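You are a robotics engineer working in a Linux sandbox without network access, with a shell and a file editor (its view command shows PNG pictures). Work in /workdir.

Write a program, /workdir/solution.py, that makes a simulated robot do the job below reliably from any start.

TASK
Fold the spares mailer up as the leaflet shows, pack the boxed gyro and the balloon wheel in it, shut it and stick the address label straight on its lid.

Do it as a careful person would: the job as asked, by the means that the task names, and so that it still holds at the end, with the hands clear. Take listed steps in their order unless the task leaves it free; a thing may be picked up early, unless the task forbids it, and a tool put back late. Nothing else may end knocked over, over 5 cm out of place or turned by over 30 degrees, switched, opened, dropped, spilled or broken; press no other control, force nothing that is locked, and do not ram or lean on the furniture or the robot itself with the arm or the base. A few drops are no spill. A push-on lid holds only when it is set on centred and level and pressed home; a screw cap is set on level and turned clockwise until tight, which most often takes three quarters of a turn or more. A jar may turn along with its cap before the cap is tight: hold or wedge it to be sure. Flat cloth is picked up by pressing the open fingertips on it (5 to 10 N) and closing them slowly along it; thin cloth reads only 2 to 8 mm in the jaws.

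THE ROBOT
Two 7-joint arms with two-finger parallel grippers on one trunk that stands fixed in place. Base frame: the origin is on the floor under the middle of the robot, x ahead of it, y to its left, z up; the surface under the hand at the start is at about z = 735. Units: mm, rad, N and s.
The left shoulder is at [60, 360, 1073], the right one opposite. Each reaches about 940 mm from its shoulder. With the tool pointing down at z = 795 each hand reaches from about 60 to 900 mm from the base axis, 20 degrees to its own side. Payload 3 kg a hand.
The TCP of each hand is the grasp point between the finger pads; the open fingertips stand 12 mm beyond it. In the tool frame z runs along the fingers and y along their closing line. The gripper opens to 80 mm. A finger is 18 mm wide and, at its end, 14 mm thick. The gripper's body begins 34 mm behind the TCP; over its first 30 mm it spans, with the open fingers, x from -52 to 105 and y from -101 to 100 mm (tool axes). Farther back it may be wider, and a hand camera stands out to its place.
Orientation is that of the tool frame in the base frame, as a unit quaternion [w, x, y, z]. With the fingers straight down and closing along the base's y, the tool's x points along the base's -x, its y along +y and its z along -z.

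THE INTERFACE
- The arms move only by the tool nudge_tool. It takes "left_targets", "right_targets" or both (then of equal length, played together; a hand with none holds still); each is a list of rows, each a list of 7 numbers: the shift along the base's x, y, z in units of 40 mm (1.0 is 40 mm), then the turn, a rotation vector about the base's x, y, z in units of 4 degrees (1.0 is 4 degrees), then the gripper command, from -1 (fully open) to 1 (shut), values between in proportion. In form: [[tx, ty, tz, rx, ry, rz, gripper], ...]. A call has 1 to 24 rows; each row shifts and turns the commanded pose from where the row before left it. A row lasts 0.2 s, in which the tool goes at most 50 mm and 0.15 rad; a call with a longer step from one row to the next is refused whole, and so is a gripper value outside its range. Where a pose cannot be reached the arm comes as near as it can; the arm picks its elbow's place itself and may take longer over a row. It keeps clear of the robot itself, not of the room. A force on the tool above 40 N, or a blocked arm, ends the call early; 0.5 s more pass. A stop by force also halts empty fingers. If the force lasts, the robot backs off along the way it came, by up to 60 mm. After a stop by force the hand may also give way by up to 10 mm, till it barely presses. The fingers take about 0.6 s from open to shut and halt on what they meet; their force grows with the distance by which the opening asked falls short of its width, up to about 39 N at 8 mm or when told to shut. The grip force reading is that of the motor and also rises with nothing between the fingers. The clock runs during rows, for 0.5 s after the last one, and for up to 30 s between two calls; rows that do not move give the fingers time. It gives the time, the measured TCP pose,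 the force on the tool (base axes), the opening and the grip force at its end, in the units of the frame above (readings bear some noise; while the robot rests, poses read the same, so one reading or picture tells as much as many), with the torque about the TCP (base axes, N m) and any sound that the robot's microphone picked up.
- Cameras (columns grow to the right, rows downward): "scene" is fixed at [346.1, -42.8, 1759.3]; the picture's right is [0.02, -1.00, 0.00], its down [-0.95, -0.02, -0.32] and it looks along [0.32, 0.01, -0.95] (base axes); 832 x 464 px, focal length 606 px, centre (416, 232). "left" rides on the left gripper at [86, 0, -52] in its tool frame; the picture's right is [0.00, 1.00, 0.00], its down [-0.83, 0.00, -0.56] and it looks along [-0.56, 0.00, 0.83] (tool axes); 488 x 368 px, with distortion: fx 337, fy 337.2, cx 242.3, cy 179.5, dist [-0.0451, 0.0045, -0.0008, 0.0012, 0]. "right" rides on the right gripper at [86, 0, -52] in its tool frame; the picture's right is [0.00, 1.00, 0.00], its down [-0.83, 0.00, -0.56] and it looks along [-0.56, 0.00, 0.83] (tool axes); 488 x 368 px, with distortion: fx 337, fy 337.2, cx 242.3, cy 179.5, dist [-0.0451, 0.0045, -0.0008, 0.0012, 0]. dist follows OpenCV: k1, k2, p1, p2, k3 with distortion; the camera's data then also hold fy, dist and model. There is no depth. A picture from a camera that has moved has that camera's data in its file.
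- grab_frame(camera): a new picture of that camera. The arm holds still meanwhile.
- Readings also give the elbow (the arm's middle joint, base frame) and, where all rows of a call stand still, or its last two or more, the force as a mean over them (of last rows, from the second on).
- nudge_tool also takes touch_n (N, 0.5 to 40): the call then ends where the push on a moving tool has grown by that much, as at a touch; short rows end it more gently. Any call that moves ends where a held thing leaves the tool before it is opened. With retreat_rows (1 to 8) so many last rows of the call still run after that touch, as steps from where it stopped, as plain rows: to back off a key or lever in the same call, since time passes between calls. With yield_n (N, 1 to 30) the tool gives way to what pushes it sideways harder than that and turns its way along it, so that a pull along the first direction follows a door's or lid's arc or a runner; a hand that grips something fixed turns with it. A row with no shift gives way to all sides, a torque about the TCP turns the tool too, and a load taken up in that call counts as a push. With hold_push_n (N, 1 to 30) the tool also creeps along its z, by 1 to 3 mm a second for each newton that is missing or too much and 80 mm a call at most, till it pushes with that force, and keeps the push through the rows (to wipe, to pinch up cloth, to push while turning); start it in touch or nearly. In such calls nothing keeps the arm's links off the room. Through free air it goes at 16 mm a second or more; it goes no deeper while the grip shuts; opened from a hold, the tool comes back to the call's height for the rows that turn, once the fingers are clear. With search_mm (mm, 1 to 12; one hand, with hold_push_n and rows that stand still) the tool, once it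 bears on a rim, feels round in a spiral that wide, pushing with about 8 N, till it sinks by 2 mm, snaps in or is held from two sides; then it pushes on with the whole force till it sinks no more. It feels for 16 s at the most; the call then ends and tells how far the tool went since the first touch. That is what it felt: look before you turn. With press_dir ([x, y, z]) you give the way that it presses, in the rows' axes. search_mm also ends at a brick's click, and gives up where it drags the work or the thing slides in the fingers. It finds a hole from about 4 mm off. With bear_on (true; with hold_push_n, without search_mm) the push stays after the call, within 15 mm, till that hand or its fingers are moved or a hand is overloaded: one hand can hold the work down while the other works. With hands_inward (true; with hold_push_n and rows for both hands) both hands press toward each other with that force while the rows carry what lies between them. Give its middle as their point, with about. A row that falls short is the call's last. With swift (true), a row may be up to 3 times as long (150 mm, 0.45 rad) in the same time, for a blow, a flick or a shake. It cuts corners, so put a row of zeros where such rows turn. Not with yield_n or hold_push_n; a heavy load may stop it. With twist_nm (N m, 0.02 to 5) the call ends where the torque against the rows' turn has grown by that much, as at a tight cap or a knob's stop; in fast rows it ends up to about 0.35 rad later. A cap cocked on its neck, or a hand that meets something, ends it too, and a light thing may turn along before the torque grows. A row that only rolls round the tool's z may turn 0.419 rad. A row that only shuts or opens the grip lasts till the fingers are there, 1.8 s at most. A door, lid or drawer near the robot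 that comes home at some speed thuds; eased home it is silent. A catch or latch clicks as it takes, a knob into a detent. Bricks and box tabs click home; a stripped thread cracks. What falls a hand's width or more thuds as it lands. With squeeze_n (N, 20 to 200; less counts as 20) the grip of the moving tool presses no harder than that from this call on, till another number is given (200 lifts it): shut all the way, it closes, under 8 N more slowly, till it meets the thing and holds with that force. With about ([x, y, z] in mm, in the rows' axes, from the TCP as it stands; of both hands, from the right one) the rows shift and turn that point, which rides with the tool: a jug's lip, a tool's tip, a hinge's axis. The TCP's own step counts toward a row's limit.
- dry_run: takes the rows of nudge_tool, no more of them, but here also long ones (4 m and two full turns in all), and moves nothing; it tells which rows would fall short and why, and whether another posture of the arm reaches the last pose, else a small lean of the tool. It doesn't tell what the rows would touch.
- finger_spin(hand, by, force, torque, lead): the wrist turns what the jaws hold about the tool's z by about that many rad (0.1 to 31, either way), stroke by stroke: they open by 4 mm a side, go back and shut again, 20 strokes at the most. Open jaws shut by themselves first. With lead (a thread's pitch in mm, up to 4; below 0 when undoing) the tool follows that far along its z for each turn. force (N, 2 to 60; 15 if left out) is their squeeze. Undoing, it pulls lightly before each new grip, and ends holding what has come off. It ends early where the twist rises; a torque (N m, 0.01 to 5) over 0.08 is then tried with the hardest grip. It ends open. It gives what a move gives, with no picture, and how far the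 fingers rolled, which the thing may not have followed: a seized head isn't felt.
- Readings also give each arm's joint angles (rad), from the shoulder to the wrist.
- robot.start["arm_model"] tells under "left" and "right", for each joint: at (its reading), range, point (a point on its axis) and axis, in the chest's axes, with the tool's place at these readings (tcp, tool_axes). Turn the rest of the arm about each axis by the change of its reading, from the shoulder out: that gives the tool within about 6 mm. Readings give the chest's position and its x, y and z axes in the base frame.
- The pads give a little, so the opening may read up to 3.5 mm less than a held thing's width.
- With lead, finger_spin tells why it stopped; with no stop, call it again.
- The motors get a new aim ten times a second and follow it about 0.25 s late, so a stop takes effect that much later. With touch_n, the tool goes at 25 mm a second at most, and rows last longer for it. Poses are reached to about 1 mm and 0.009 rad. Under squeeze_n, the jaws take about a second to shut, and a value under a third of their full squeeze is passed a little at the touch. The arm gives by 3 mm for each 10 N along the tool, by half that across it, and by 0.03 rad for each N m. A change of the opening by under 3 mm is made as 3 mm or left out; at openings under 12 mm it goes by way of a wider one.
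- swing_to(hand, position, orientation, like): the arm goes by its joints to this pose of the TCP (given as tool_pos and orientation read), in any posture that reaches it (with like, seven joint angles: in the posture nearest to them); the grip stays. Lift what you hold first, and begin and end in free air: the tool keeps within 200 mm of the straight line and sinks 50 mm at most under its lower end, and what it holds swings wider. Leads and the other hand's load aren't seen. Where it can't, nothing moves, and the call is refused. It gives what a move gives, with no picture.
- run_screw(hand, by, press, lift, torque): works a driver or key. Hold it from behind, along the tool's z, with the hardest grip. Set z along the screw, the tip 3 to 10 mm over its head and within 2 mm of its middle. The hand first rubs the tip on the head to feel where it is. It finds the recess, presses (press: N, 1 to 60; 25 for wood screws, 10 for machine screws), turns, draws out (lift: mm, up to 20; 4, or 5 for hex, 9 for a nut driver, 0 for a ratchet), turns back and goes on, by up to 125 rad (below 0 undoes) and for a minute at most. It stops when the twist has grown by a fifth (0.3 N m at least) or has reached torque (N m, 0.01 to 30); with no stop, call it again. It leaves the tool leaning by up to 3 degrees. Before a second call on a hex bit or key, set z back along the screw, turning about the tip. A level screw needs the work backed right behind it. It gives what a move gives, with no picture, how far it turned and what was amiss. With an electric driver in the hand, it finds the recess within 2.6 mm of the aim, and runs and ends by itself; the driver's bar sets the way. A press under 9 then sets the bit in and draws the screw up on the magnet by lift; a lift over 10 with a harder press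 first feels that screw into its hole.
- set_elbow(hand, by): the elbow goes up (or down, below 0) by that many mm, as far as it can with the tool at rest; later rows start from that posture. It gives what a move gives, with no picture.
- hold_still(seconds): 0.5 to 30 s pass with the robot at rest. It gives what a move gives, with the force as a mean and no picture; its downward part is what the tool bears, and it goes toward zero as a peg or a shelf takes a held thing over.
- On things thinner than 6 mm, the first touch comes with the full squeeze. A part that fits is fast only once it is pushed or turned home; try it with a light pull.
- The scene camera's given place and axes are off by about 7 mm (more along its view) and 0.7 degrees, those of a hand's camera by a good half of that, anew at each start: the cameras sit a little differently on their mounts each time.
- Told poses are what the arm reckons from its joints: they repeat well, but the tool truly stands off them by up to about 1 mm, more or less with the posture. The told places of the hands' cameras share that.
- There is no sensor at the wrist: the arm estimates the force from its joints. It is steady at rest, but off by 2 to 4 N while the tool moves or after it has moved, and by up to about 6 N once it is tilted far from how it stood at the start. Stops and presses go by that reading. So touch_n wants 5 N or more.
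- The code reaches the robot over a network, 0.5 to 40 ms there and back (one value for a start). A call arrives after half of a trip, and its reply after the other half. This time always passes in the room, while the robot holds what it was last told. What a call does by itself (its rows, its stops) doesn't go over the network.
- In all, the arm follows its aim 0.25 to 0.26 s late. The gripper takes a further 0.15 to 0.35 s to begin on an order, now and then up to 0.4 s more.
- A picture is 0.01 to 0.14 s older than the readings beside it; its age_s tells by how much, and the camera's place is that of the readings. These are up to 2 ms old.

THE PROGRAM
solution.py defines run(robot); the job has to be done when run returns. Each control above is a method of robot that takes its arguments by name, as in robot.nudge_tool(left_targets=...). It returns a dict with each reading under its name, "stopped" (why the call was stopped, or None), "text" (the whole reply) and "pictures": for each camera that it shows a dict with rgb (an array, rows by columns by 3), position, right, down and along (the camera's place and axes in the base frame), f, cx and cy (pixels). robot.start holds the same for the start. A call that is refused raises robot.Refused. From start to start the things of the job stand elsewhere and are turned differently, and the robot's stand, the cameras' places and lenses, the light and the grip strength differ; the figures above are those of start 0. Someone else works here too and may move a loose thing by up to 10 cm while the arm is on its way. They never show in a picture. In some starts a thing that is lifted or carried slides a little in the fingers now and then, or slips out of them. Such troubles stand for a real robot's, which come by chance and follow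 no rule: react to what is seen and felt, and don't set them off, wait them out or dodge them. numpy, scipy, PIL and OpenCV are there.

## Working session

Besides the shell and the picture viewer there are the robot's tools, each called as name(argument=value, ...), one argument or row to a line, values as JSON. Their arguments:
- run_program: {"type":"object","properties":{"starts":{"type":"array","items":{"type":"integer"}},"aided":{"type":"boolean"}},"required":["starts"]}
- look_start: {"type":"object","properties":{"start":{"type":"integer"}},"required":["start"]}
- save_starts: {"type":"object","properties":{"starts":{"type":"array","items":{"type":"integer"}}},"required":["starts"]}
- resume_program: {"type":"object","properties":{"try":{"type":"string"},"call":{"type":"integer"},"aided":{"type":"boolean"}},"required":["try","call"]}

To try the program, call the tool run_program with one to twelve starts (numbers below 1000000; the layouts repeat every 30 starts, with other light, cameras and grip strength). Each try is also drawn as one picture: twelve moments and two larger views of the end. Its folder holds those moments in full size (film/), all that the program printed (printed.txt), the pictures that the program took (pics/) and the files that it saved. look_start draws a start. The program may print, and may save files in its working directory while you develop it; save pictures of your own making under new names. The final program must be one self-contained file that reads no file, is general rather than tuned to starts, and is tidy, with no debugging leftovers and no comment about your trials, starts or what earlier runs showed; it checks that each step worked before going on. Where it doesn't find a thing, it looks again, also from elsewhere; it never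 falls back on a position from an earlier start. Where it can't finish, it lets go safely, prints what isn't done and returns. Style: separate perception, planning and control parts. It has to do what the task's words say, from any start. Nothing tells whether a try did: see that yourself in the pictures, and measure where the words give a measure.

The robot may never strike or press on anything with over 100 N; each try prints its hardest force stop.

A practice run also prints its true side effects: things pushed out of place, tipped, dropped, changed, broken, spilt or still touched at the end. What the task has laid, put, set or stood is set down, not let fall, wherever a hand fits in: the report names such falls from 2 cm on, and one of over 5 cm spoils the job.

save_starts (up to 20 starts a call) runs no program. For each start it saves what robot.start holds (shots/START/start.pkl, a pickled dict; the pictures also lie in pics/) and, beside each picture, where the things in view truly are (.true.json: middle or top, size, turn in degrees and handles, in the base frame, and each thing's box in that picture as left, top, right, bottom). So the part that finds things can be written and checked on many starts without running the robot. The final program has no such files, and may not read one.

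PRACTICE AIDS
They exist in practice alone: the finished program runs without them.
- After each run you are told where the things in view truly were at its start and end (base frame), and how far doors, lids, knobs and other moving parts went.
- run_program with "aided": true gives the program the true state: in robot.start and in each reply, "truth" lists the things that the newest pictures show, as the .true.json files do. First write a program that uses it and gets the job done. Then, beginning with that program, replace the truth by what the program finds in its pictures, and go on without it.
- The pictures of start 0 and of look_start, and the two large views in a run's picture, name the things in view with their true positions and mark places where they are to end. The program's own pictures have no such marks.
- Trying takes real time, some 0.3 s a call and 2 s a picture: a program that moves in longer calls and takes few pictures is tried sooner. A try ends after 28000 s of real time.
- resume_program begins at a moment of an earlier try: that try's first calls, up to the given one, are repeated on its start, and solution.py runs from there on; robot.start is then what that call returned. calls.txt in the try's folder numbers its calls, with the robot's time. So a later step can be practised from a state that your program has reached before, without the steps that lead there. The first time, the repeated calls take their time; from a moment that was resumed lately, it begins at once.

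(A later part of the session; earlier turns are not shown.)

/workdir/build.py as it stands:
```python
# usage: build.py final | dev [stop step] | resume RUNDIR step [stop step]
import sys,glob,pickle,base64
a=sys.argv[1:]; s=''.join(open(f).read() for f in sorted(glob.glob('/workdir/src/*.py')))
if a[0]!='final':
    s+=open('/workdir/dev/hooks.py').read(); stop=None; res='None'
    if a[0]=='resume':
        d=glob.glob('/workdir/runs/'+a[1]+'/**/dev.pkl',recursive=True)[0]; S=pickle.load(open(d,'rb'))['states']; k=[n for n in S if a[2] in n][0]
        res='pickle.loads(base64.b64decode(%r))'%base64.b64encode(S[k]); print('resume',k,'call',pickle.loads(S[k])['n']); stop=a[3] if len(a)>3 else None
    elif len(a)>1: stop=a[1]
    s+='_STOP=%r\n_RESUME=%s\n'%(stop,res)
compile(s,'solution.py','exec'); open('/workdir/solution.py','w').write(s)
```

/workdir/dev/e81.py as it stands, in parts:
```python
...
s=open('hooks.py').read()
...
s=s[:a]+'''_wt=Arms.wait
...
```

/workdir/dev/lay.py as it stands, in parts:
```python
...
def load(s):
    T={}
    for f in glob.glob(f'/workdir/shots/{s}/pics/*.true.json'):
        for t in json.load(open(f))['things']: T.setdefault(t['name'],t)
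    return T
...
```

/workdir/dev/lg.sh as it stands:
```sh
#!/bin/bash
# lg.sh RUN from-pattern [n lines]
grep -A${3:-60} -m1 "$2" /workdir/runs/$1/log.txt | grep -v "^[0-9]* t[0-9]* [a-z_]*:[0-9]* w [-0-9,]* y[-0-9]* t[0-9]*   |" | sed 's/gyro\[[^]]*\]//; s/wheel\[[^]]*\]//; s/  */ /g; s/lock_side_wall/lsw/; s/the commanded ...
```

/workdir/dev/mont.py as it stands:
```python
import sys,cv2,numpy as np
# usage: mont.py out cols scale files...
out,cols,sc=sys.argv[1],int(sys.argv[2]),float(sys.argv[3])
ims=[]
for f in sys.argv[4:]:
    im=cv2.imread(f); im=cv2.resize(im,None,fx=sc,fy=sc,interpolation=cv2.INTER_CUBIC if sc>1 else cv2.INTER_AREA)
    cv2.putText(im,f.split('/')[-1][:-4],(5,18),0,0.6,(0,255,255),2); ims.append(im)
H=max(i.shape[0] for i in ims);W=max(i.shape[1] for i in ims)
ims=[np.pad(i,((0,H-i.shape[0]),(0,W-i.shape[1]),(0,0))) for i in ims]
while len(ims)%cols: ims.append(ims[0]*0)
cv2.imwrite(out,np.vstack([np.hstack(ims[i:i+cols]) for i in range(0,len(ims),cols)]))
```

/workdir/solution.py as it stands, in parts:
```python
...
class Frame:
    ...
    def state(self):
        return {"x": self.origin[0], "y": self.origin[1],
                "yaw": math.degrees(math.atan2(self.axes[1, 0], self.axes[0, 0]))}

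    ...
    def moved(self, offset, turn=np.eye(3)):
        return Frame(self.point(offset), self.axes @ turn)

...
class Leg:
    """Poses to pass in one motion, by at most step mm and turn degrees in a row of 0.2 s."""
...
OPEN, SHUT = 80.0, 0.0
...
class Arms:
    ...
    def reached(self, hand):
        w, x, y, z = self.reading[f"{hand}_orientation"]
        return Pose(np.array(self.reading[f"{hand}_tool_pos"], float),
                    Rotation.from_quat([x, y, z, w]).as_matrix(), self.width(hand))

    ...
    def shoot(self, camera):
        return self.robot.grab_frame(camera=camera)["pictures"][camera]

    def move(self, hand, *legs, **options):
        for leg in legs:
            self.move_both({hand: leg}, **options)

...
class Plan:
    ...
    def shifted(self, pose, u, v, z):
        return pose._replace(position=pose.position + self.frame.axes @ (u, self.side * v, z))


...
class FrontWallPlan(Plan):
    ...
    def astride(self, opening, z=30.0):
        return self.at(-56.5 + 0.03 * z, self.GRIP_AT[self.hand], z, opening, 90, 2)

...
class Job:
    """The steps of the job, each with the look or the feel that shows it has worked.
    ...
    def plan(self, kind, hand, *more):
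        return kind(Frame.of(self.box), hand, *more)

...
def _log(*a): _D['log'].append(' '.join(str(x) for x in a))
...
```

resume_program(
  try="082_start105",
  call=283,
  aided=true,
)

```text
start 105: the program ran to its end; ended at 526 s after 28 calls; force stops 0; side effects: pc box lid is still touched; pc box flap is still touched; pc box left dust is still touched; picture: runs/087_start105/film.png
truly, at the start (base frame, mm): spares mailer middle [616.0, -11.0, 748.0], turned -90.0 degrees; boxed gyro middle [742.0, 265.0, 755.0], turned 47.0 degrees; spares mailer inside top [620.0, -11.0, 750.0], turned -90.0 degrees; balloon wheel middle [542.0, 259.0, 755.0], turned -130.0 degrees; address label middle [705.0, -355.0, 822.0], turned -90.0 degrees; spares mailer right front ear middle [533.0, -131.0, 748.0], turned to -0.0 degrees (shut 90.0, open 0.0); spares mailer right inner wall middle [618.0, -202.0, 748.0], turned to -0.0 degrees (shut 90.0, open 0.0); spares mailer right wall top middle [617.0, -170.0, 748.0], turned to -0.0 degrees (shut 90.0, open 0.0); spares mailer right outer wall middle [617.0, -138.0, 748.0], turned to 0.0 degrees (shut 90.0, open 0.0); spares mailer front wall middle [531.0, -11.0, 748.0], turned to 0.0 degrees (shut 90.0, open 0.0); spares mailer right back ear middle [701.0, -130.0, 748.0], turned to 0.0 degrees (shut 90.0, open 0.0); spares mailer left inner wall middle [614.0, 181.0, 748.0], turned to -0.0 degrees (shut 90.0, open 0.0); spares mailer left front ear middle [531.0, 109.0, 748.0], turned to -0.0 degrees (shut 90.0, open 0.0); spares mailer left wall top middle [615.0, 149.0, 748.0], turned to -0.0 degrees (shut 90.0, open 0.0); spares mailer left outer wall middle [615.0, 117.0,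 748.0], turned to 0.0 degrees (shut 90.0, open 0.0); label feeder middle [743.0, -355.0, 784.0], turned -90.0 degrees
truly, at the end (base frame, mm): spares mailer middle [566.0, -2.0, 749.0], turned -90.0 degrees; boxed gyro middle [565.0, -36.0, 759.0], turned 177.0 degrees; spares mailer inside top [570.0, -2.0, 750.0], turned -90.0 degrees; balloon wheel middle [561.0, 35.0, 759.0], turned -133.0 degrees; address label middle [705.0, -355.0, 822.0], turned -90.0 degrees; spares mailer left lid wing middle [629.0, 64.0, 862.0], turned to 172.0 degrees (shut 90.0, open 0.0); spares mailer tuck flap middle [641.0, -2.0, 940.0], turned to 10.8 degrees (shut 90.0, open 0.0); spares mailer lid middle [631.0, -2.0, 861.0], turned to -11.1 degrees (shut 90.0, open 0.0); spares mailer left wall top middle [566.0, 93.0, 807.0], turned to 89.3 degrees (shut 90.0, open 0.0); spares mailer left inner wall middle [566.0, 90.0, 778.0], turned to 90.0 degrees (shut 90.0, open 0.0); spares mailer left outer wall middle [566.0, 97.0, 778.0], turned to 89.5 degrees (shut 90.0, open 0.0); spares mailer right lid wing middle [631.0, -110.0, 861.0], turned to 0.0 degrees (shut 90.0, open 0.0); spares mailer back wall middle [622.0, -2.0, 778.0], turned to 90.9 degrees (shut 90.0, open 0.0); black project board middle [699.0, -10.0, 741.0], turned -90.0 degrees; spares mailer front wall middle [509.0, -1.0, 777.0], turned to 90.6 degrees (shut 90.0, open 0.0); spares mailer right wall top middle [565.0, -97.0, 807.0], turned to 88.9 degrees (shut 90.0, open 0.0)
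truly, parts that move: spares mailer right front ear turns from 90 (shut) to 0 (open) degrees: -0 at the start, -0 to 89.5 on the way, 89.5 at the end; spares mailer right inner wall turns from 90 (shut) to 0 (open) degrees: -0 at the start, -0 to 90.4 on the way, 90.4 at the end; spares mailer right wall top turns from 90 (shut) to 0 (open) degrees: -0 at the start, -0 to 89 on the way, 88.9 at the end; spares mailer right outer wall turns from 90 (shut) to 0 (open) degrees: 0 at the start, 0 to 89.5 on the way, 89.5 at the end; spares mailer front wall turns from 90 (shut) to 0 (open) degrees: 0 at the start, 0 to 90.6 on the way, 90.6 at the end; spares mailer right back ear turns from 90 (shut) to 0 (open) degrees: 0 at the start, 0 to 89.5 on the way, 89.5 at the end; spares mailer left inner wall turns from 90 (shut) to 0 (open) degrees: -0 at the start, -0 to 90 on the way, 90 at the end; spares mailer left front ear turns from 90 (shut) to 0 (open) degrees: -0 at the start, -0 to 89.5 on the way, 89.5 at the end
ob.__dict__.items() if k!='arms'}))
                       ~~~~~~~~~~~~^^^^^^^^^^^^^^^^^^^^^^^^^^^^^^^^^^^^^^^^^^^^^^^^^^^^^^^^^^^^^^^^^^^^^^^^^^^^^^^^^^^^^^^^^^^^^^^^^^^^^^^^^^^^^^^^^^^^^^^^^^^^^^^^^^^^^^^^^^^^^^^^^^^^^^^^^^^^^^^^^^^^^^^^^^^^^^^^^^^^^^^^^^^^^^^^^^^^^^^^^^^^^^^^^^^^^^^^^^^^^^^^^^^^^^^^^^^^^^^^^^^^^^^^^^^^^^^^^^^^^^^^^
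AttributeError: Can't get local object '_cw.<locals>.<lambda>'
```

```bash
cd /workdir; dev/lg.sh $(ls runs | tail -1) "== creasing" 60 140
```

```text
== creasing the left wing after call 276
277 t486 - r 583,3,748 y0 t0 B=90 LBe=90 Li=90 Lo=90 Lt=89 lid=-23 RBe=90 Rt=89 label[705, -355, 822, 0, 0] | l[-1,-2,2] w66 r[0,0,2] w80 s4
278 t487 - r 591,3,748 y1 t0 lid=-20 T=18 | l[-1,-2,2] w66 r[-1,1,4] w3 s44 
279 t489 - r 582,2,750 y1 t1 lid=-11 Ri=90 Ro=90 T=8 | l[-1,-3,2] w66 r[2,0,1] w3 s43 
280 t490 fold_wing:3 l 581,2,750 y1 t1 | l[0,-1,2] w66 s9 r[2,1,0] w3 
281 t493 fold_wing:3 l 558,-36,752 y17 t2 Lw=12 lid=-18 T=14 | l[2,6,6] w65 s13 r[-1,-5,1] w8 
282 t494 fold_wing:3 l 548,-39,758 y11 t5 LFe=90 Lw=63 lid=-24 T=21 | l[2,4,4] w20 s14 r[1,-6,7] w6 
283 t496 fold_wing:3 l 548,-33,757 y10 t5 Lw=72 | l[2,0,4] w0 s14 r[0,-3,5] w5 
284 t496 fold_wing:4 l 548,-33,757 y9 t5 | l[2,0,4] w0 s14 r[0,-3,5] w5 
285 t499 fold_wing:6 l 558,-12,752 y7 t3 Lw=50 lid=-22 T=17 | l[1,-1,2] w66 s12 r[-2,1,1] w4 
286 t500 fold_wing:6 l 571,-3,751 y1 t1 Lw=37 lid=-14 T=13 | l[0,-2,2] w66 s11 r[1,-1,1] w3 
FIRST False
287 t501 - r 571,-3,748 y1 t0 lid=-20 T=8 | l[0,-2,2] w66 r[0,1,1] w60 s43 
288 t503 - r 571,-3,748 y1 t0 | l[1,-1,1] w66 r[0,1,2] w67 s51 
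289 t505 crease_left_wing:5 lr 571,-3,748 y1 t0 RFe=90 | l[0,-1,0] w80 s0 r[1,1,2] w80 s37 
 FIT mailer [291, 292] err [0.9 1.9 0.4] sup 0.59 n117 x=571.9 y=-1.1 yaw=1.4 lid=-22.8
293 t510 crease_left_wing:9 lr 571,-3,748 y1 t0 | l[-1,-1,1] w66 s6 r[0,0,2] w80 s44 
294 t511 crease_left_wing:10 r 571,-3,748 y1 t0 | l[-1,-1,1] w66 r[0,0,1] w80 s43 
295 t513 crease_left_wing:11 r 578,-3,748 y1 t0 T=18 | l[-1,-1,1] w66 r[0,-1,2] w3 s44 
296 t514 crease_left_wing:12 r 565,-3,750 y1 t2 lid=-12 T=10 | l[-1,-1,1] w66 r[2,0,2] w3 s42 
297 t516 crease_left_wing:13 r 563,-3,748 y1 t0 lid=-11 | l[-1,-1,1] w66 r[1,0,3] w3 s42 
298 t517 crease_left_wing:13 r 563,-3,748 y1 t0 | l[-1,-1,1] w66 r[2,-1,10] w3 s42 
299 t518 crease_left_wing:13 r 563,-3,748 y1 t0 | l[-1,-1,1] w66 r[3,-2,14] w3 s42 
300 t520 crease_left_wing:14 l 563,-3,748 y1 t0 lid=-12 T=11 | l[-2,0,2] w66 s8 r[3,-2,14] w3 
301 t522 crease_left_wing:14 l 563,-3,748 y1 t0 Lw=96 | l[-1,2,2] w66 s12 r[3,-1,13] w3 
302 t524 crease_left_wing:14 l 564,-3,748 y1 t0 Lw=165 | l[-1,1,3] w21 s14 r[4,-1,13] w3 
303 t525 crease_left_wing:14 l 566,-2,749 y0 t0 Lw=172 | l[-2,2,2] w7 s14 r[2,-2,14] w3 
304 t526 crease_left_wing:14 l 566,-2,749 y0 t0 | l[-2,2,2] w7 s14 r[2,-2,14] w3 
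== creasing the right wing after call 304
Traceback (most recent call last):
 File "solution.py", line 1972, in run
 try: _run(_Robot(robot))
 ~~~~^^^^^^^^^^^^^^^
 File "solution.py", line 1870, in run
 step()
 ~~~~^^
 File "solution.py", line 1965, in go
 _D['states'][name]=pickle.dumps(dict(step=name,n=_D['n'],start={k:job.arms.robot.start[k] for k in ('arm_model','chest position','chest axe
 ~~~~~~~~~~~~^^^^^^^^^^^^^^^^^^^^^^^^^^^^^^^^^^^^^^^^^^^^^^^^^^^^^^^^^^^^^^^^^^^^^^^^^^^^^^^^^^^^^^^^^^^^^^^^^^^^^^^^^^^^^^^^^^^^^^^^^^^^^^^
AttributeError: Can't get local object '_cw.<locals>.<lambda>'

END {'B': 90.5, 'LBe': 89.5, 'Li': 90.0, 'Lo': 89.5, 'Lt': 89.3, 'lid': -12.5, 'RBe': 89.5, 'Rt': 89.0, 'T': 11.4, 'Ri': 90.3, 'Ro': 89.5, '
```

```bash
cd /workdir; cat > dev/jumps.py <<'EOF'
import glob,re,sys
for f in sorted(sum((glob.glob('/workdir/runs/%s*/log.txt'%p) for p in sys.argv[1:]),[])):
    last=None; out=[]
    for l in open(f):
        m=re.match(r'(\d+) t\d+ (\S+) (\w+) (-?\d+),(-?\d+),(\d+) y(\S+) t(\S+)',l)
        if not m: continue
        p=[int(m.group(i)) for i in (4,5,6)]; w=m.group(2)
        if last and abs(p[0]-last[0])+abs(p[1]-last[1])>14 and not w.startswith(('place_blank','hold_for_left','leave_tray:2','raise_back')):
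            out.append('%s@%s(%+d,%+d)'%(w,m.group(1),p[0]-last[0],p[1]-last[1]))
        last=p
    print(f.split('/')[-2],' '.join(out))
EOF
python3 dev/jumps.py 078 079 080 083 | sed 's/shut_lid[^ ]* *//g' | cut -c1-200; python3 - <<'EOF'
import pickle,numpy as np
D=pickle.load(open('/workdir/runs/083_start135/dev.pkl','rb'))
for c in D['calls']:
    if 217<=c['n']<=224: print(c['n'],c['right_tool_pos'],c['right_wrist_force'],c['right_moment'],c['right_gripper_width'],c['right_finger_force'],c['stopped'])
EOF
```

```text
078_start15 leave_tray:3@205(-18,-1)
078_start16 
078_start17 
078_start18 
078_start20 
078_start21 
078_start23 crease_wings:10@274(+12,+3)
078_start24 
079_start0 
079_start11 
079_start12 crease_wings:10@269(+13,+4)
079_start13 crease_wings:10@268(+12,+3)
079_start25 
079_start26 
079_start27 crease_wings:10@276(+12,+3)
079_start29 leave_tray:3@223(-17,+0)
079_start4 
079_start5 
079_start6 crease_wings:10@280(-10,-7) crease_wings:10@281(+11,+4)
079_start7 crease_wings:10@285(+12,+3)
080_start31 raise_front_wall:17@78(-8,+11)
080_start32 leave_tray:3@221(-19,+0)
080_start38 
080_start39 crease_wings:10@301(+12,+3) 
080_start40 
080_start44 
080_start49 
080_start58 
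083_start105 crease_wings:10@289(-9,-7)
083_start135 leave_tray:3@222(-17,+0) leave_tray:3@223(-8,-52)
217 [624.6, -158.7, 789.8] [2.8, 0.9, 14.0] [-0.17, 0.18, -0.04] 2.2 41.1 None
218 [525.2, -75.0, 791.1] [1.0, -0.5, -0.7] [-0.06, -0.01, 0.15] 2.2 41.4 None
219 [525.4, -74.6, 790.1] [0.2, -2.2, 2.6] [0.56, -0.08, 0.21] 2.2 40.9 None
220 [525.5, -74.5, 790.1] [-1.8, -4.1, 11.6] [0.07, 0.0, 0.16] 2.2 40.6 None
221 [525.6, -74.5, 790.1] [-2.9, -5.4, 16.6] [0.07, 0.01, 0.18] 2.2 41.2 None
222 [525.8, -74.8, 789.4] [1.0, -0.9, -0.1] [-0.03, -0.01, 0.17] 40.2 0.1 None
223 [531.7, -197.4, 891.3] [0.3, 1.6, -1.7] [-0.2, 0.02, -0.02] 80.0 0.1 None
224 [561.7, -197.6, 930.8] [-0.3, -1.2, -1.7] [0.14, -0.14, 0.1] 80.0 0.0 None
```

```bash
cd /workdir; cat > dev/exp_let.sh <<'EOF'
#!/bin/bash
cd /workdir; python3 build.py resume 083_start135 "letting go" "packing the gyro" >/dev/null; cat >> solution.py <<EOP
Job.give_up=lambda s:None
def _lt(self):
    arms=self.arms
    self.box.update(self.station.moved((0,5,0)).state()); plan=self.plan(FrontWallPlan,'right')
    arms.aim['left']=arms.reached('left'); arms.aim['right']=plan.astride(SHUT,24)
    def go(o,z,step=45,pic=False,du=0,dv=0):
        arms.move('right',Leg(plan.shifted(plan.astride(o,z),du,dv,0),step=step)); _log('   ',o,z,arms.reached('right').position)
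        if pic: arms.shoot('right')
    $1
Job.leave_tray=_lt
EOP
EOF
chmod +x dev/exp_let.sh; dev/exp_let.sh 'arms.shoot("right"); go(40,28,pic=True); [go(40,z,pic=z in (40,60,90)) for z in (34,40,50,60,75,90)]'
```

```text
(no output)
```

resume_program(
  try="083_start135",
  call=221,
  aided=true,
)

```text
start 135: the program ran to its end; ended at 394 s after 12 calls; force stops 0; side effects: none; picture: runs/088_start135/film.png
truly, at the start (base frame, mm): spares mailer middle [616.0, -11.0, 748.0], turned -90.0 degrees; boxed gyro middle [742.0, 265.0, 755.0], turned 47.0 degrees; spares mailer inside top [620.0, -11.0, 750.0], turned -90.0 degrees; balloon wheel middle [542.0, 259.0, 755.0], turned -130.0 degrees; address label middle [705.0, -355.0, 822.0], turned -90.0 degrees; spares mailer left inner wall middle [614.0, 181.0, 748.0], turned to -0.0 degrees (shut 90.0, open 0.0); spares mailer left wall top middle [615.0, 149.0, 748.0], turned to -0.0 degrees (shut 90.0, open 0.0); spares mailer right inner wall middle [618.0, -202.0, 748.0], turned to -0.0 degrees (shut 90.0, open 0.0); spares mailer left outer wall middle [615.0, 117.0, 748.0], turned to 0.0 degrees (shut 90.0, open 0.0); spares mailer right wall top middle [617.0, -170.0, 748.0], turned to -0.0 degrees (shut 90.0, open 0.0); spares mailer left back ear middle [699.0, 110.0, 748.0], turned to 0.0 degrees (shut 90.0, open 0.0); spares mailer right outer wall middle [617.0, -138.0, 748.0], turned to 0.0 degrees (shut 90.0, open 0.0); label feeder middle [743.0, -355.0, 784.0], turned -90.0 degrees; spares mailer left front ear middle [531.0, 109.0, 748.0], turned to -0.0 degrees (shut 90.0, open 0.0); spares mailer right front ear middle [533.0, -131.0, 748.0], turned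 to -0.0 degrees (shut 90.0, open 0.0); spares mailer right back ear middle [701.0, -130.0, 748.0], turned to 0.0 degrees (shut 90.0, open 0.0)
truly, at the end (base frame, mm): spares mailer middle [570.0, -5.0, 748.0], turned -90.0 degrees; boxed gyro middle [742.0, 266.0, 755.0], turned 47.0 degrees; spares mailer inside top [574.0, -5.0, 750.0], turned -90.0 degrees; balloon wheel middle [542.0, 259.0, 755.0], turned -130.0 degrees; address label middle [705.0, -355.0, 822.0], turned -90.0 degrees; spares mailer right wall top middle [570.0, -101.0, 807.0], turned to 90.0 degrees (shut 90.0, open 0.0); spares mailer right front ear middle [539.0, -100.0, 776.0], turned to 89.5 degrees (shut 90.0, open 0.0); spares mailer right outer wall middle [570.0, -104.0, 778.0], turned to 89.5 degrees (shut 90.0, open 0.0); spares mailer front wall middle [514.0, -5.0, 777.0], turned to 90.1 degrees (shut 90.0, open 0.0); spares mailer right lid wing middle [650.0, -113.0, 858.0], turned to 0.0 degrees (shut 90.0, open 0.0); spares mailer lid middle [649.0, -5.0, 857.0], turned to -23.0 degrees (shut 90.0, open 0.0); spares mailer back wall middle [627.0, -5.0, 778.0], turned to 89.3 degrees (shut 90.0, open 0.0); spares mailer left wall top middle [570.0, 90.0, 807.0], turned to 90.0 degrees (shut 90.0, open 0.0); spares mailer tuck flap middle [682.0, -5.0, 930.0], turned to -0.9 degrees (shut 90.0, open 0.0); spares mailer left lid wing middle [649.0, 103.0, 858.0], turned to 1.0 degrees (shut 90.0, open 0.0); spares mailer left front ear middle [538.0, 90.0, 776.0], turned to 89.5 degrees (shut 90.0, open 0.0)
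truly, parts that move: spares mailer left inner wall turns from 90 (shut) to 0 (open) degrees: -0 at the start, -0 to 106.6 on the way, 89.3 at the end; spares mailer left wall top turns from 90 (shut) to 0 (open) degrees: -0 at the start, -0.1 to 98.9 on the way, 90 at the end; spares mailer right inner wall turns from 90 (shut) to 0 (open) degrees: -0 at the start, -0 to 108.9 on the way, 89.3 at the end; spares mailer left outer wall turns from 90 (shut) to 0 (open) degrees: 0 at the start, 0 to 90.5 on the way, 89.5 at the end; spares mailer right wall top turns from 90 (shut) to 0 (open) degrees: -0 at the start, -0 to 98.6 on the way, 90 at the end; spares mailer left back ear turns from 90 (shut) to 0 (open) degrees: 0 at the start, -58.9 to 157.8 on the way, 89.5 at the end; spares mailer right outer wall turns from 90 (shut) to 0 (open) degrees: 0 at the start, -0.4 to 90.5 on the way, 89.5 at the end; spares mailer left front ear turns from 90 (shut) to 0 (open) degrees: -0 at the start, -0 to 166.4 on the way, 89.5 at the end
Stopped while packing the gyro: dev stop.
Not done: packing the gyro, packing the wheel, creasing the left wing, creasing the right wing, bending the tuck flap, shutting the lid, peeling the label, sticking the label on
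```

```bash
cd /workdir; R=$(ls runs | tail -1); cut -c1-150 runs/$R/log.txt; python3 dev/mont.py tmp/m.png 3 1.0 $(ls runs/$R/pics/*_right.png | tail -5)
```

```text
== letting go of the tray after call 215
217 t389 - r 570,-5,748 y0 t0 B=89 F=90 LFe=90 Li=89 Lo=90 Lt=90 lid=-23 Ro=90 Rt=90  gyro[742, 266, 755, 137, 0] wheel[542, 259, 755, -40, 0] label[7
    40 28 [525.8 -74.8 786.9]
219 t390 - r 570,-5,748 y0 t0   | l[3,2,1] w80 r[0,-1,-2] w40 s64  
    40 34 [525.6 -75.  793.2]
220 t391 - r 570,-5,748 y0 t0   | l[2,2,1] w80 r[1,2,-3] w40 s64  
    40 40 [526.  -75.2 799.1]
222 t391 - r 570,-5,748 y0 t0   | l[2,2,1] w80 r[0,0,-4] w40 s64  
    40 50 [525.9 -75.3 809.2]
223 t392 - r 570,-5,748 y0 t0   | l[2,2,1] w80 r[1,1,-1] w40 s64  
    40 60 [526.2 -75.2 819.3]
225 t393 - r 570,-5,748 y0 t0   | l[2,2,0] w80 r[0,0,-3] w40 s64  
    40 75 [527.3 -75.7 834.6]
226 t394 - r 570,-5,748 y0 t0   | l[2,2,0] w80 r[1,0,-2] w40 s64  
    40 90 [527.1 -75.6 848.8]
END {'B': 89.3, 'F': 90.1, 'LFe': 89.5, 'Li': 89.3, 'Lo': 89.5, 'Lt': 90.0, 'lid': -23.0, 'Ro': 89.5, 'Rt': 90.0} [([233.9, 280.0, 1338.1], [0.52, 0.3
```

View /workdir/tmp/m.png

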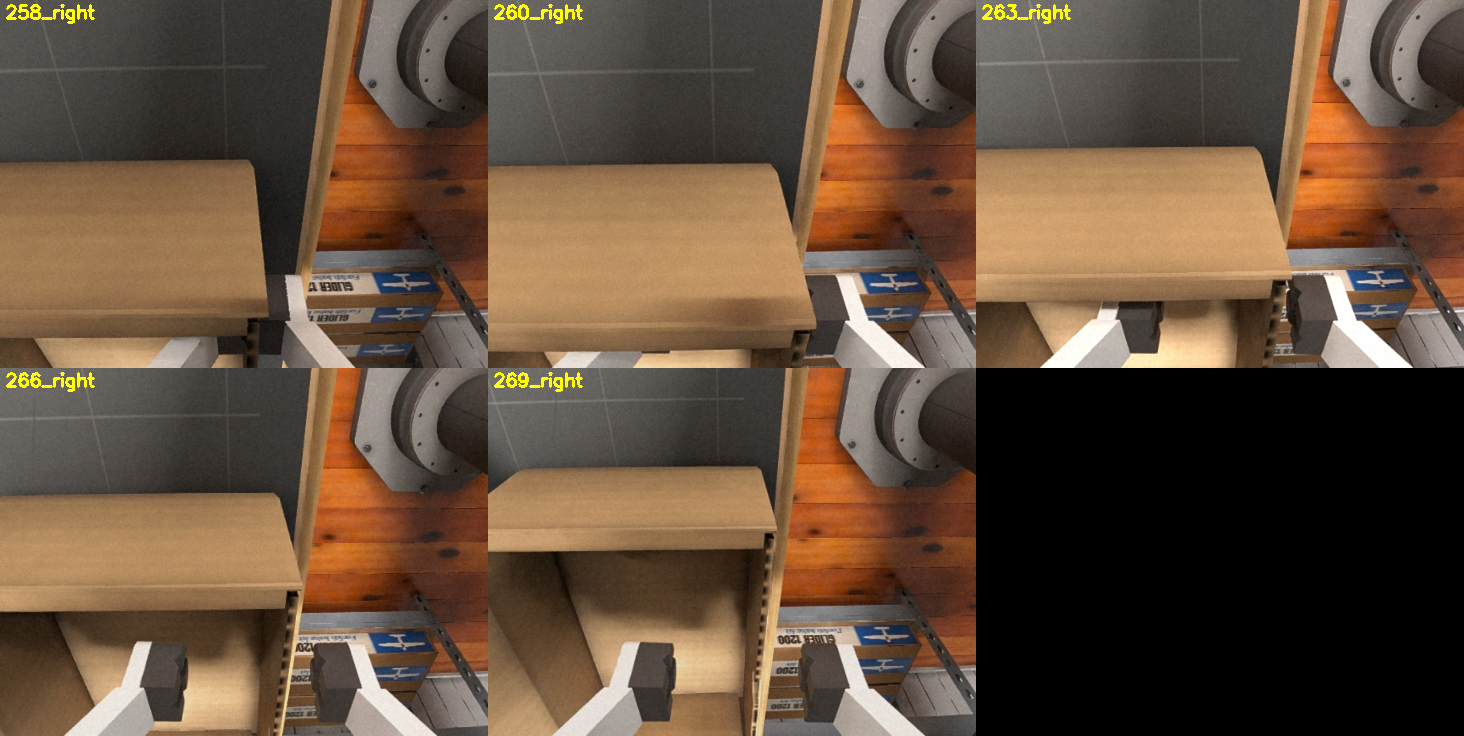

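```bash
cd /workdir; ls runs | tail -3; dev/exp_let.sh 'go(SHUT,30,GENTLE); go(14,30); go(40,30); go(40,45,4); go(40,90)'; tail -12 solution.py
```

```text
086_start105
087_start105
088_start135
_STOP='packing the gyro'
_RESUME=pickle.loads(base64.b64decode(b'gASVSAwAAAAAAAB9lCiMBHN0ZXCUjBZsZXR0aW5nIGdvIG9mIHRoZSB0cmF5lIwBbpRL14wFc3RhcnSUfZQojAlhcm1fbW9kZWyUfZQojARsZWZ0lH2UKIwCYXSUXZQoRz/C5jH4oJAuRz/KS4e9zwMIRz+1OO801qFiRz//x2St/4IsR7+U6PsAvL5iRz/ubXHzYmLMRz/Ot6ol2NedZYwFcmFuZ2WUXZQoXZQoR8AG5hKDkELZR0AG5hKDkELZZV2UKEe/+6Vlf7aZhUc/+6Vlf7aZhWVdlChHwAbmEoOQQtlHQAbmEoOQQtllXZQoRz+6zu4PPLPlR0AIS4J/oaDPZV2UKEfABuYSg5BC2UdABuYSg5BC2WVdlChHv+JuQ6p5u65HQAj+PRzBAOdlXZQoR8ANLpJPIn0DR0AAnZK3/givZWWMBXBvaW50lF2UKF2UKEdATgAAAAAAAEdAdoAAAAAAAEcAAAAAAAAAAGVdlChHQE4AAAAAAABHQHaAAAAAAABHAAAAAAAAAABlXZQoR0Be7MzMzMzNR0B16AAAAAAAR0BzVmZmZmZmZV2UKEdAaUmZmZmZmkdAdL5mZmZmZkdAckmZmZmZmmVdlChHQIFGZmZmZmZHQG7zMzMzMzNHQGETMzMzMzNlXZQoR0CBRmZmZmZmR0Bu8zMzMzMzR0BhEzMzMzMzZV2UKEdAg/JmZmZmZkdAbFMzMzMzM0dAPZmZmZmZmmVljARheGlzlF2UKF2UKEcAAAAAAAAAAEcAAAAAAAAAAEe/8AAAAAAAAGVdlChHP8LULDye7MBHP++mtQsPJ7tHAAAAAAAAAABlXZQoR7/J0U47zTWoRz+euFHrhR64R7/vU/fO2RaHZV2UKEc/zQfIS13MZEc/7ylenhsImke/kU47zTWoWGVdlChHv+lK9PDYRNBHP8jbi6xxDLNHP+KWu5jH4oJlXZQoRz/Og+QlruYyRz/vFBIFvAGjR78qNuLrHEMtZV2UKEcAAAAAAAAAAEc/Kjbi6xxDLUc/8AAAAAAAAGVljAZzbGlkZXOUXZQoiYmJiYmJiWWMA3RjcJRdlChHQIPyZmZmZmZHQGxTMzMzMzNHwFGZmZmZmZpljAl0b29sX2F4ZXOUXZQoXZQoR7/wAAAAAAAARz9G8AaNuLrHRwAAAAAAAAAAZV2UKEc/RvAGjbi6x0c/8AAAAAAAAEe/Kjbi6xxDLWVdlChHAAAAAAAAAABHvyo24uscQy1Hv/AAAAAAAABlZXWMBXJpZ2h0lH2UKGgKXZQoRz++EdvKlpGnRz+wzHjp9qk/Rz+1W6shgVoIR0ABAPEsJ6Y3R796dc0Ltu1nRz/ucDr7fpEARz/KKR+z+m3wZWgMXZQoXZQoR8AG5hKDkELZR0AG5hKDkELZZV2UKEe/+6Vlf7aZhUc/+6Vlf7aZhWVdlChHwAbmEoOQQtlHQAbmEoOQQtllXZQoRz+6zu4PPLPlR0AIS4J/oaDPZV2UKEfABuYSg5BC2UdABuYSg5BC2WVdlChHv+JuQ6p5u65HQAj+PRzBAOdlXZQoR8ANLpJPIn0DR0AAnZK3/givZWVoFV2UKF2UKEdATgAAAAAAAEfAdoAAAAAAAEcAAAAAAAAAAGVdlChHQE4AAAAAAABHwHaAAAAAAABHAAAAAAAAAABlXZQoR0BUJmZmZmZmR8B2WZmZmZmaR0BztMzMzMzNZV2UKEdAZCmZmZmZmkfAdVGZmZmZmkdAc15mZmZmZmVdlChHQIASZmZmZmZHwHDIAAAAAABHQGM8zMzMzM1lXZQoR0CAEmZmZmZmR8BwyAAAAAAAR0BjPMzMzMzNZV2UKEdAgsMzMzMzM0fAb1MzMzMzM0dAR3MzMzMzM2VlaB5dlChdlChHAAAAAAAAAABHAAAAAAAAAABHP/AAAAAAAABlXZQoR7+9+kP+XJHRRz/vx3mmtQsPRwAAAAAAAAAAZV2UKEc/sLDye7L+xUc/f4oJAt4A0kc/7+36Q/5ckmVdlChHv8mCqZML4N9HP+9bVz6rNnpHP3aHKwIMSbplXZQoRz/pgDRtxdY5Rz/FKIznA6+4R7/imF8G9pRGZV2UKEe/yfvnbItDlkc/71WbPQfIS0c/Kjbi6xxDLWV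dlChHv0BiTdLxqfxHPxo24uscQy1Hv/AAAAAAAABlZWgnXZQoiYmJiYmJiWVoKV2UKEdAgsMzMzMzM0fAb1MzMzMzM0fASozMzMzMzWVoK12UKF2UKEe/8AAAAAAAAEe/Gjbi6xxDLUc/QGJN0vGp/GVdlChHvxo24uscQy1HP/AAAAAAAABHPxo24uscQy1lXZQoR79AYk3S8an8Rz8aNuLrHEMtR7/wAAAAAAAAZWV1dYwOY2hlc3QgcG9zaXRpb26UXZQoR7+5mZmZmZmaR7/JmZmZmZmaR0CQw5mZmZmaZYwKY2hlc3QgYXhlc5RdlChdlChHP/AAAAAAAABHAAAAAAAAAABHAAAAAAAAAABlXZQoRwAAAAAAAAAARz/wAAAAAAAARwAAAAAAAAAAZV2UKEcAAAAAAAAAAEcAAAAAAAAAAEc/8AAAAAAAAGVldYwDYWltlH2UKIwEbGVmdJSMFm51bXB5Ll9jb3JlLm11bHRpYXJyYXmUjAxfcmVjb25zdHJ1Y3SUk5SMBW51bXB5lIwHbmRhcnJheZSTlEsAhZRDAWKUh5RSlChLAUsDhZRoXowFZHR5cGWUk5SMAmY4lImIh5RSlChLA4wBPJROTk5K/////0r/////SwB0lGKJQxhr3I4KTZ6EQFgaFBt3R1lAAAAAAAAUjUCUdJRiaF1oYEsAhZRoYoeUUpQoSwFLA0sDhpRoaolDSBPiSbXWiOi/taMWUkWL5D8AAAAAAAAAALWjFlJFi+Q/E+JJtdaI6D8AAAAAAAAAAAAAAAAAAAAAAAAAAAAAAAAAAAAAAADwv5R0lGJHQFQAAAAAAACHlIwFcmlnaHSUaF1oYEsAhZRoYoeUUpQoSwFLA4WUaGqJQxjL7CaqaneDQBvAX+7u22PAZZK/XEZxiECUdJRiaF1oYEsAhZRoYoeUUpQoSwFLA0sDhpRoaolDSJ7j+KvLAoA/2RkebML67784WqQANd6hv8N+YOm//++/o868eEwAgL/A5iUKeOExvwAAAAAAAFC8Jtz3yVjeoT9oBb94Avvvv5R0lGJHAAAAAAAAAACHlHWMA2pvYpR9lCiMBm1vdW50c5R9lChoWmhdaGBLAIWUaGKHlFKUKEsBSwqFlGhqiUNQbFb5YZJdCsB4+uVdpDW7v1khtOyuXyXAygekeCWPmD/qZBUV6++jv+Ycf/E1PtK/GIFjSrtAsj8q2VrzDxTWP7NgDBMSfMs/4LzV7vWIpL+UdJRiaHZoXWhgSwCFlGhih5RSlChLAUsKhZRoaolDUMTvqZhf/RHAUc1H/QXsx7/fuF5ebxkawDFbIR1189y/UkNFJ9YxyD9GfWUf0/PCv4Dzrvs1ZbK/qphQtZL01b+ruBGC5vW+v3z+Vm8sOaO/lHSUYnWMA2JveJR9lCiMAXiUaFuMBnNjYWxhcpSTlGhqQwgba6IYuj+FQJSGlFKUjAF5lGiYaGpDCHS0f68rDFbAlIaUUpSMAXqURwAAAAAAAAAAjAN5YXeUaJhoakMIStckYfErYT+UhpRSlIwEYmFja5RLWowDbGlklGiYaGpDCN2qzEQa7jrAlIaUUpSMDWxlZnQgYmFjayBlYXKUS1qMDnJpZ2h0IGJhY2sgZWFylEtajAVmcm9udJRLWowPcmlnaHQgZnJvbnQgZWFylEtajAtyaWdodCBvdXRlcpRLWowJcmlnaHQgdG9wlEtajAtyaWdodCBpbm5lcpRLWowObGVmdCBmcm9udCBlYXKUS1qMCmxlZnQgb3V0ZXKUS1qMCGxlZnQgdG9wlEtajApsZWZ0IGlubmVylEtadYwGcGFja2VklF2UjAdzdGF0aW9ulGhdaGBLAIWUaGKHlFKUKEsBSwOFlGhqiUMYtmN27/oggkCWqxUv9WcmwAAAAAAAZIdAlHSUYmhdaGBLAIWUaGKHlFKUKEsBSwNLA4aUaGqJQ0jDfmDpv//vP5jj+KvLAoC/AAAAAAAAAACY4/irywKAP8N+YOm//+8/AAAAAAAAAAAAAAAAAAAAAAAAAAAAAAAAAAAAAAAA8D+UdJRihpR1dS4='))
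Job.give_up=lambda s:None
def _lt(self):
    arms=self.arms
    self.box.update(self.station.moved((0,5,0)).state()); plan=self.plan(FrontWallPlan,'right')
    arms.aim['left']=arms.reached('left'); arms.aim['right']=plan.astride(SHUT,24)
    def go(o,z,step=45,pic=False,du=0,dv=0):
        arms.move('right',Leg(plan.shifted(plan.astride(o,z),du,dv,0),step=step)); _log('   ',o,z,arms.reached('right').position)
        if pic: arms.shoot('right')
    go(SHUT,30,GENTLE); go(14,30); go(40,30); go(40,45,4); go(40,90)
Job.leave_tray=_lt
```

resume_program(
  try="083_start135",
  call=221,
  aided=true,
)

```text
start 135: the program ran to its end; ended at 393 s after 5 calls; force stops 0; side effects: none; picture: runs/089_start135/film.png
truly, at the start (base frame, mm): spares mailer middle [616.0, -11.0, 748.0], turned -90.0 degrees; boxed gyro middle [742.0, 265.0, 755.0], turned 47.0 degrees; spares mailer inside top [620.0, -11.0, 750.0], turned -90.0 degrees; balloon wheel middle [542.0, 259.0, 755.0], turned -130.0 degrees; address label middle [705.0, -355.0, 822.0], turned -90.0 degrees; spares mailer left inner wall middle [614.0, 181.0, 748.0], turned to -0.0 degrees (shut 90.0, open 0.0); spares mailer left wall top middle [615.0, 149.0, 748.0], turned to -0.0 degrees (shut 90.0, open 0.0); spares mailer right inner wall middle [618.0, -202.0, 748.0], turned to -0.0 degrees (shut 90.0, open 0.0); spares mailer left outer wall middle [615.0, 117.0, 748.0], turned to 0.0 degrees (shut 90.0, open 0.0); spares mailer right wall top middle [617.0, -170.0, 748.0], turned to -0.0 degrees (shut 90.0, open 0.0); spares mailer left back ear middle [699.0, 110.0, 748.0], turned to 0.0 degrees (shut 90.0, open 0.0); spares mailer right outer wall middle [617.0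, -138.0, 748.0], turned to 0.0 degrees (shut 90.0, open 0.0); label feeder middle [743.0, -355.0, 784.0], turned -90.0 degrees; spares mailer left front ear middle [531.0, 109.0, 748.0], turned to -0.0 degrees (shut 90.0, open 0.0); spares mailer right front ear middle [533.0, -131.0, 748.0], turned to -0.0 degrees (shut 90.0, open 0.0); spares mailer right back ear middle [701.0, -130.0, 748.0], turned to 0.0 degrees (shut 90.0, open 0.0)
truly, at the end (base frame, mm): spares mailer middle [563.0, -5.0, 748.0], turned -89.0 degrees; boxed gyro middle [742.0, 266.0, 755.0], turned 47.0 degrees; spares mailer inside top [567.0, -5.0, 750.0], turned -89.0 degrees; balloon wheel middle [542.0, 259.0, 755.0], turned -130.0 degrees; address label middle [705.0, -355.0, 822.0], turned -90.0 degrees; spares mailer right wall top middle [564.0, -101.0, 807.0], turned to 90.0 degrees (shut 90.0, open 0.0); spares mailer right inner wall middle [564.0, -97.0, 778.0], turned to 89.3 degrees (shut 90.0, open 0.0); spares mailer right outer wall middle [564.0, -104.0, 778.0], turned to 89.5 degrees (shut 90.0, open 0.0); spares mailer front wall middle [507.0, -6.0, 777.0], turned to 90.3 degrees (shut 90.0, open 0.0); spares mailer right back ear middle [596.0, -100.0, 776.0], turned to 89.5 degrees (shut 90.0, open 0.0); spares mailer right lid wing middle [643.0, -113.0, 858.0], turned to 0.0 degrees (shut 90.0, open 0.0); spares mailer lid middle [642.0, -5.0, 857.0], turned to -22.4 degrees (shut 90.0, open 0.0); spares mailer back wall middle [620.0, -5.0, 778.0], turned to 89.4 degrees (shut 90.0, open 0.0); spares mailer left wall top middle [562.0, 90.0, 807.0], turned to 90.1 degrees (shut 90.0, open 0.0); spares mailer tuck flap middle [674.0, -4.0, 931.0], turned to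 -0.9 degrees (shut 90.0, open 0.0); spares mailer left inner wall middle [562.0, 86.0, 778.0], turned to 89.2 degrees (shut 90.0, open 0.0)
truly, parts that move: spares mailer left inner wall turns from 90 (shut) to 0 (open) degrees: -0 at the start, -0 to 89.2 on the way, 89.2 at the end; spares mailer left wall top turns from 90 (shut) to 0 (open) degrees: -0 at the start, -0 to 90.1 on the way, 90.1 at the end; spares mailer right inner wall turns from 90 (shut) to 0 (open) degrees: -0 at the start, -0 to 89.3 on the way, 89.3 at the end; spares mailer left outer wall turns from 90 (shut) to 0 (open) degrees: 0 at the start, 0 to 89.5 on the way, 89.5 at the end; spares mailer right wall top turns from 90 (shut) to 0 (open) degrees: -0 at the start, -0 to 90 on the way, 90 at the end; spares mailer left back ear turns from 90 (shut) to 0 (open) degrees: 0 at the start, 0 to 0 on the way, 0 at the end; spares mailer right outer wall turns from 90 (shut) to 0 (open) degrees: 0 at the start, 0 to 89.5 on the way, 89.5 at the end; spares mailer left front ear turns from 90 (shut) to 0 (open) degrees: -0 at the start, -0 to -0 on the way, -0 at the end
Stopped while packing the gyro: dev stop.
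Not done: packing the gyro, packing the wheel, creasing the left wing, creasing the right wing, bending the tuck flap, shutting the lid, peeling the label, sticking the label on
```

```bash
cd /workdir; R=$(ls runs | tail -1); echo $R; sed 's/gyro\[[^]]*\]//; s/wheel\[[^]]*\]//; s/  */ /g' runs/$R/log.txt | cut -c1-170
```

```text
089_start135
== letting go of the tray after call 215
216 t389 - r 581,-5,748 y0 t0 B=89 F=91 Li=89 Lt=90 lid=-22 RBe=90 Ri=89 Ro=90 Rt=90 label[705, -355, 822, 0, 0] | l[3,2,1] w80 r[0,-2,2] w2 s64 
 0.0 30 [525.8 -74.7 790.1]
217 t390 - r 576,-5,749 y0 t0 Lo=90 | l[3,2,1] w80 r[0,-2,1] w14 s64 
 14 30 [525.8 -74.9 789.9]
218 t391 - r 563,-5,748 y0 t0 | l[3,2,1] w80 r[0,-2,-1] w40 s64 
 40 30 [525.7 -74.8 789.3]
219 t392 - r 563,-5,748 y1 t0 | l[3,2,1] w80 r[-1,-1,-1] w40 s64 
 40 45 [525.8 -75. 804.3]
220 t393 - r 563,-5,748 y1 t0 | l[2,0,1] w80 r[1,1,-2] w40 s64 
 40 90 [527. -74.7 849.8]
END {'B': 89.4, 'F': 91.3, 'Li': 89.2, 'Lt': 90.1, 'lid': -22.0, 'RBe': 89.5, 'Ri': 89.3, 'Ro': 89.5, 'Rt': 90.0, 'Lo': 89.5} [([233.9, 280.0, 1338.1], [0.52, 0.374, -0.2
```

```bash
cd /workdir && ls && wc -l src/*.py && grep -n "def let_go" -A25 src/e_plan.py && grep -n "def leave_tray" -A30 src/f_job.py
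```

```text
__pycache__
build.py
dev
mk.sh
pics
runs
shots
solution.py
src
start0
tmp
tools_mont.py
  212 src/a_base.py
  282 src/b_percep.py
  247 src/d_control.py
  586 src/e_plan.py
  549 src/f_job.py
 1876 total
230:    def let_go(self):
231-        return [Leg(self.astride(40, 28)), Leg(self.astride(40, 90), self.at(-50, 190, 130, OPEN, 90))]
232-
233-
234-class SideWallPlan(Plan):
235-    """Folding in the two ears of one side, then rolling its wall over them into the slots."""
236-
237-    EAR_OVERFOLD = 158
238-
239-    def _hook(self, u, v, opening=OPEN, raised=0):
240-        return self.at(u, v, np.interp(u, (30, 97), (22, 30)), opening, 90,
241-                       np.interp(u, (50, 97), (0, -11)), 30, (0, opening / 2, 12 + raised))
242-
243-    def _back_ear(self, angle, z=None):
244-        z = np.interp(angle, (100, 125, 150), (35, 22, 12)) if z is None else z
245-        along = np.interp(angle, (70, 95), (0, 12))
246-        return self.at(58 - 42 * sin(angle) + 1.5 * cos(angle), 95 + 42 * cos(angle) + 1.5 * sin(angle),
247-                       z + 0.85 * (12 - along), OPEN, 0, np.interp(angle, (20, 90), (-30, -22)), 0,
248-                       (np.interp(angle, (80, 100), (9, -9)), -53, along))
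249-
250-    def _front_ear(self, angle):
251-        return self.at(-56.5 + 35 * sin(angle) - 1.5 * cos(angle), 95 + 35 * cos(angle) + 1.5 * sin(angle),
252-                       25, OPEN, 0, np.interp(angle, (70, 110), (-8, 4)), 0,
253-                       (np.interp(angle, (80, 100), (-9, 9)), -53, 12))
254-
255-    def hook_back_ear(self):
308:    def leave_tray(self):
309-        self.swing_elbow("left", ELBOW_IN)
310-        self.slide_box("right", 0, 5)
311-        self.arms.move("right", *self.plan(FrontWallPlan, "right").let_go())
312-        self.track(self.look_around(HANDS, LookPlan.corner, LookPlan.beside), {"lid": 5}, 20)
313-
314-    # the contents
315-
316-    def locate(self, shape, hand, z=0.0):
317-        """Look for a thing on the hand's side of the box, from one place after another."""
318-        views, beside = [], self.box["y"] + SIDE[hand] * np.array([110, 620])
319-        for pose in LookPlan(self.station, hand).side_views():
320-            views += self.look_from({hand: pose})
321-            state = find(shape, views, (WORK_AREA[0], sorted(beside)), z)
322-            if state is not None:
323-                return state
324-        raise Trouble(f"the {shape.name} was not found")
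325-
326-    def hover_over(self, shape, hand, plan_for, z=0.0):
327-        """Bring a hand over a thing, following it until it is seen to lie still there; returns its state."""
328-        state = self.locate(shape, hand, z)
329-        for _ in range(2 * TRIES):
330-            self.arms.move(hand, plan_for(state).hover())
331-            self.arms.wait(0.5)
332-            seen = find(shape, self.look(hand), around(state, 40), z)
333-            if seen is None:
334-                self.arms.lift(hand, CARD_Z + 160)
335-                state = self.locate(shape, hand, z)
336-            elif apart(seen, state) < 5:
337-                return seen
338-            else:
```

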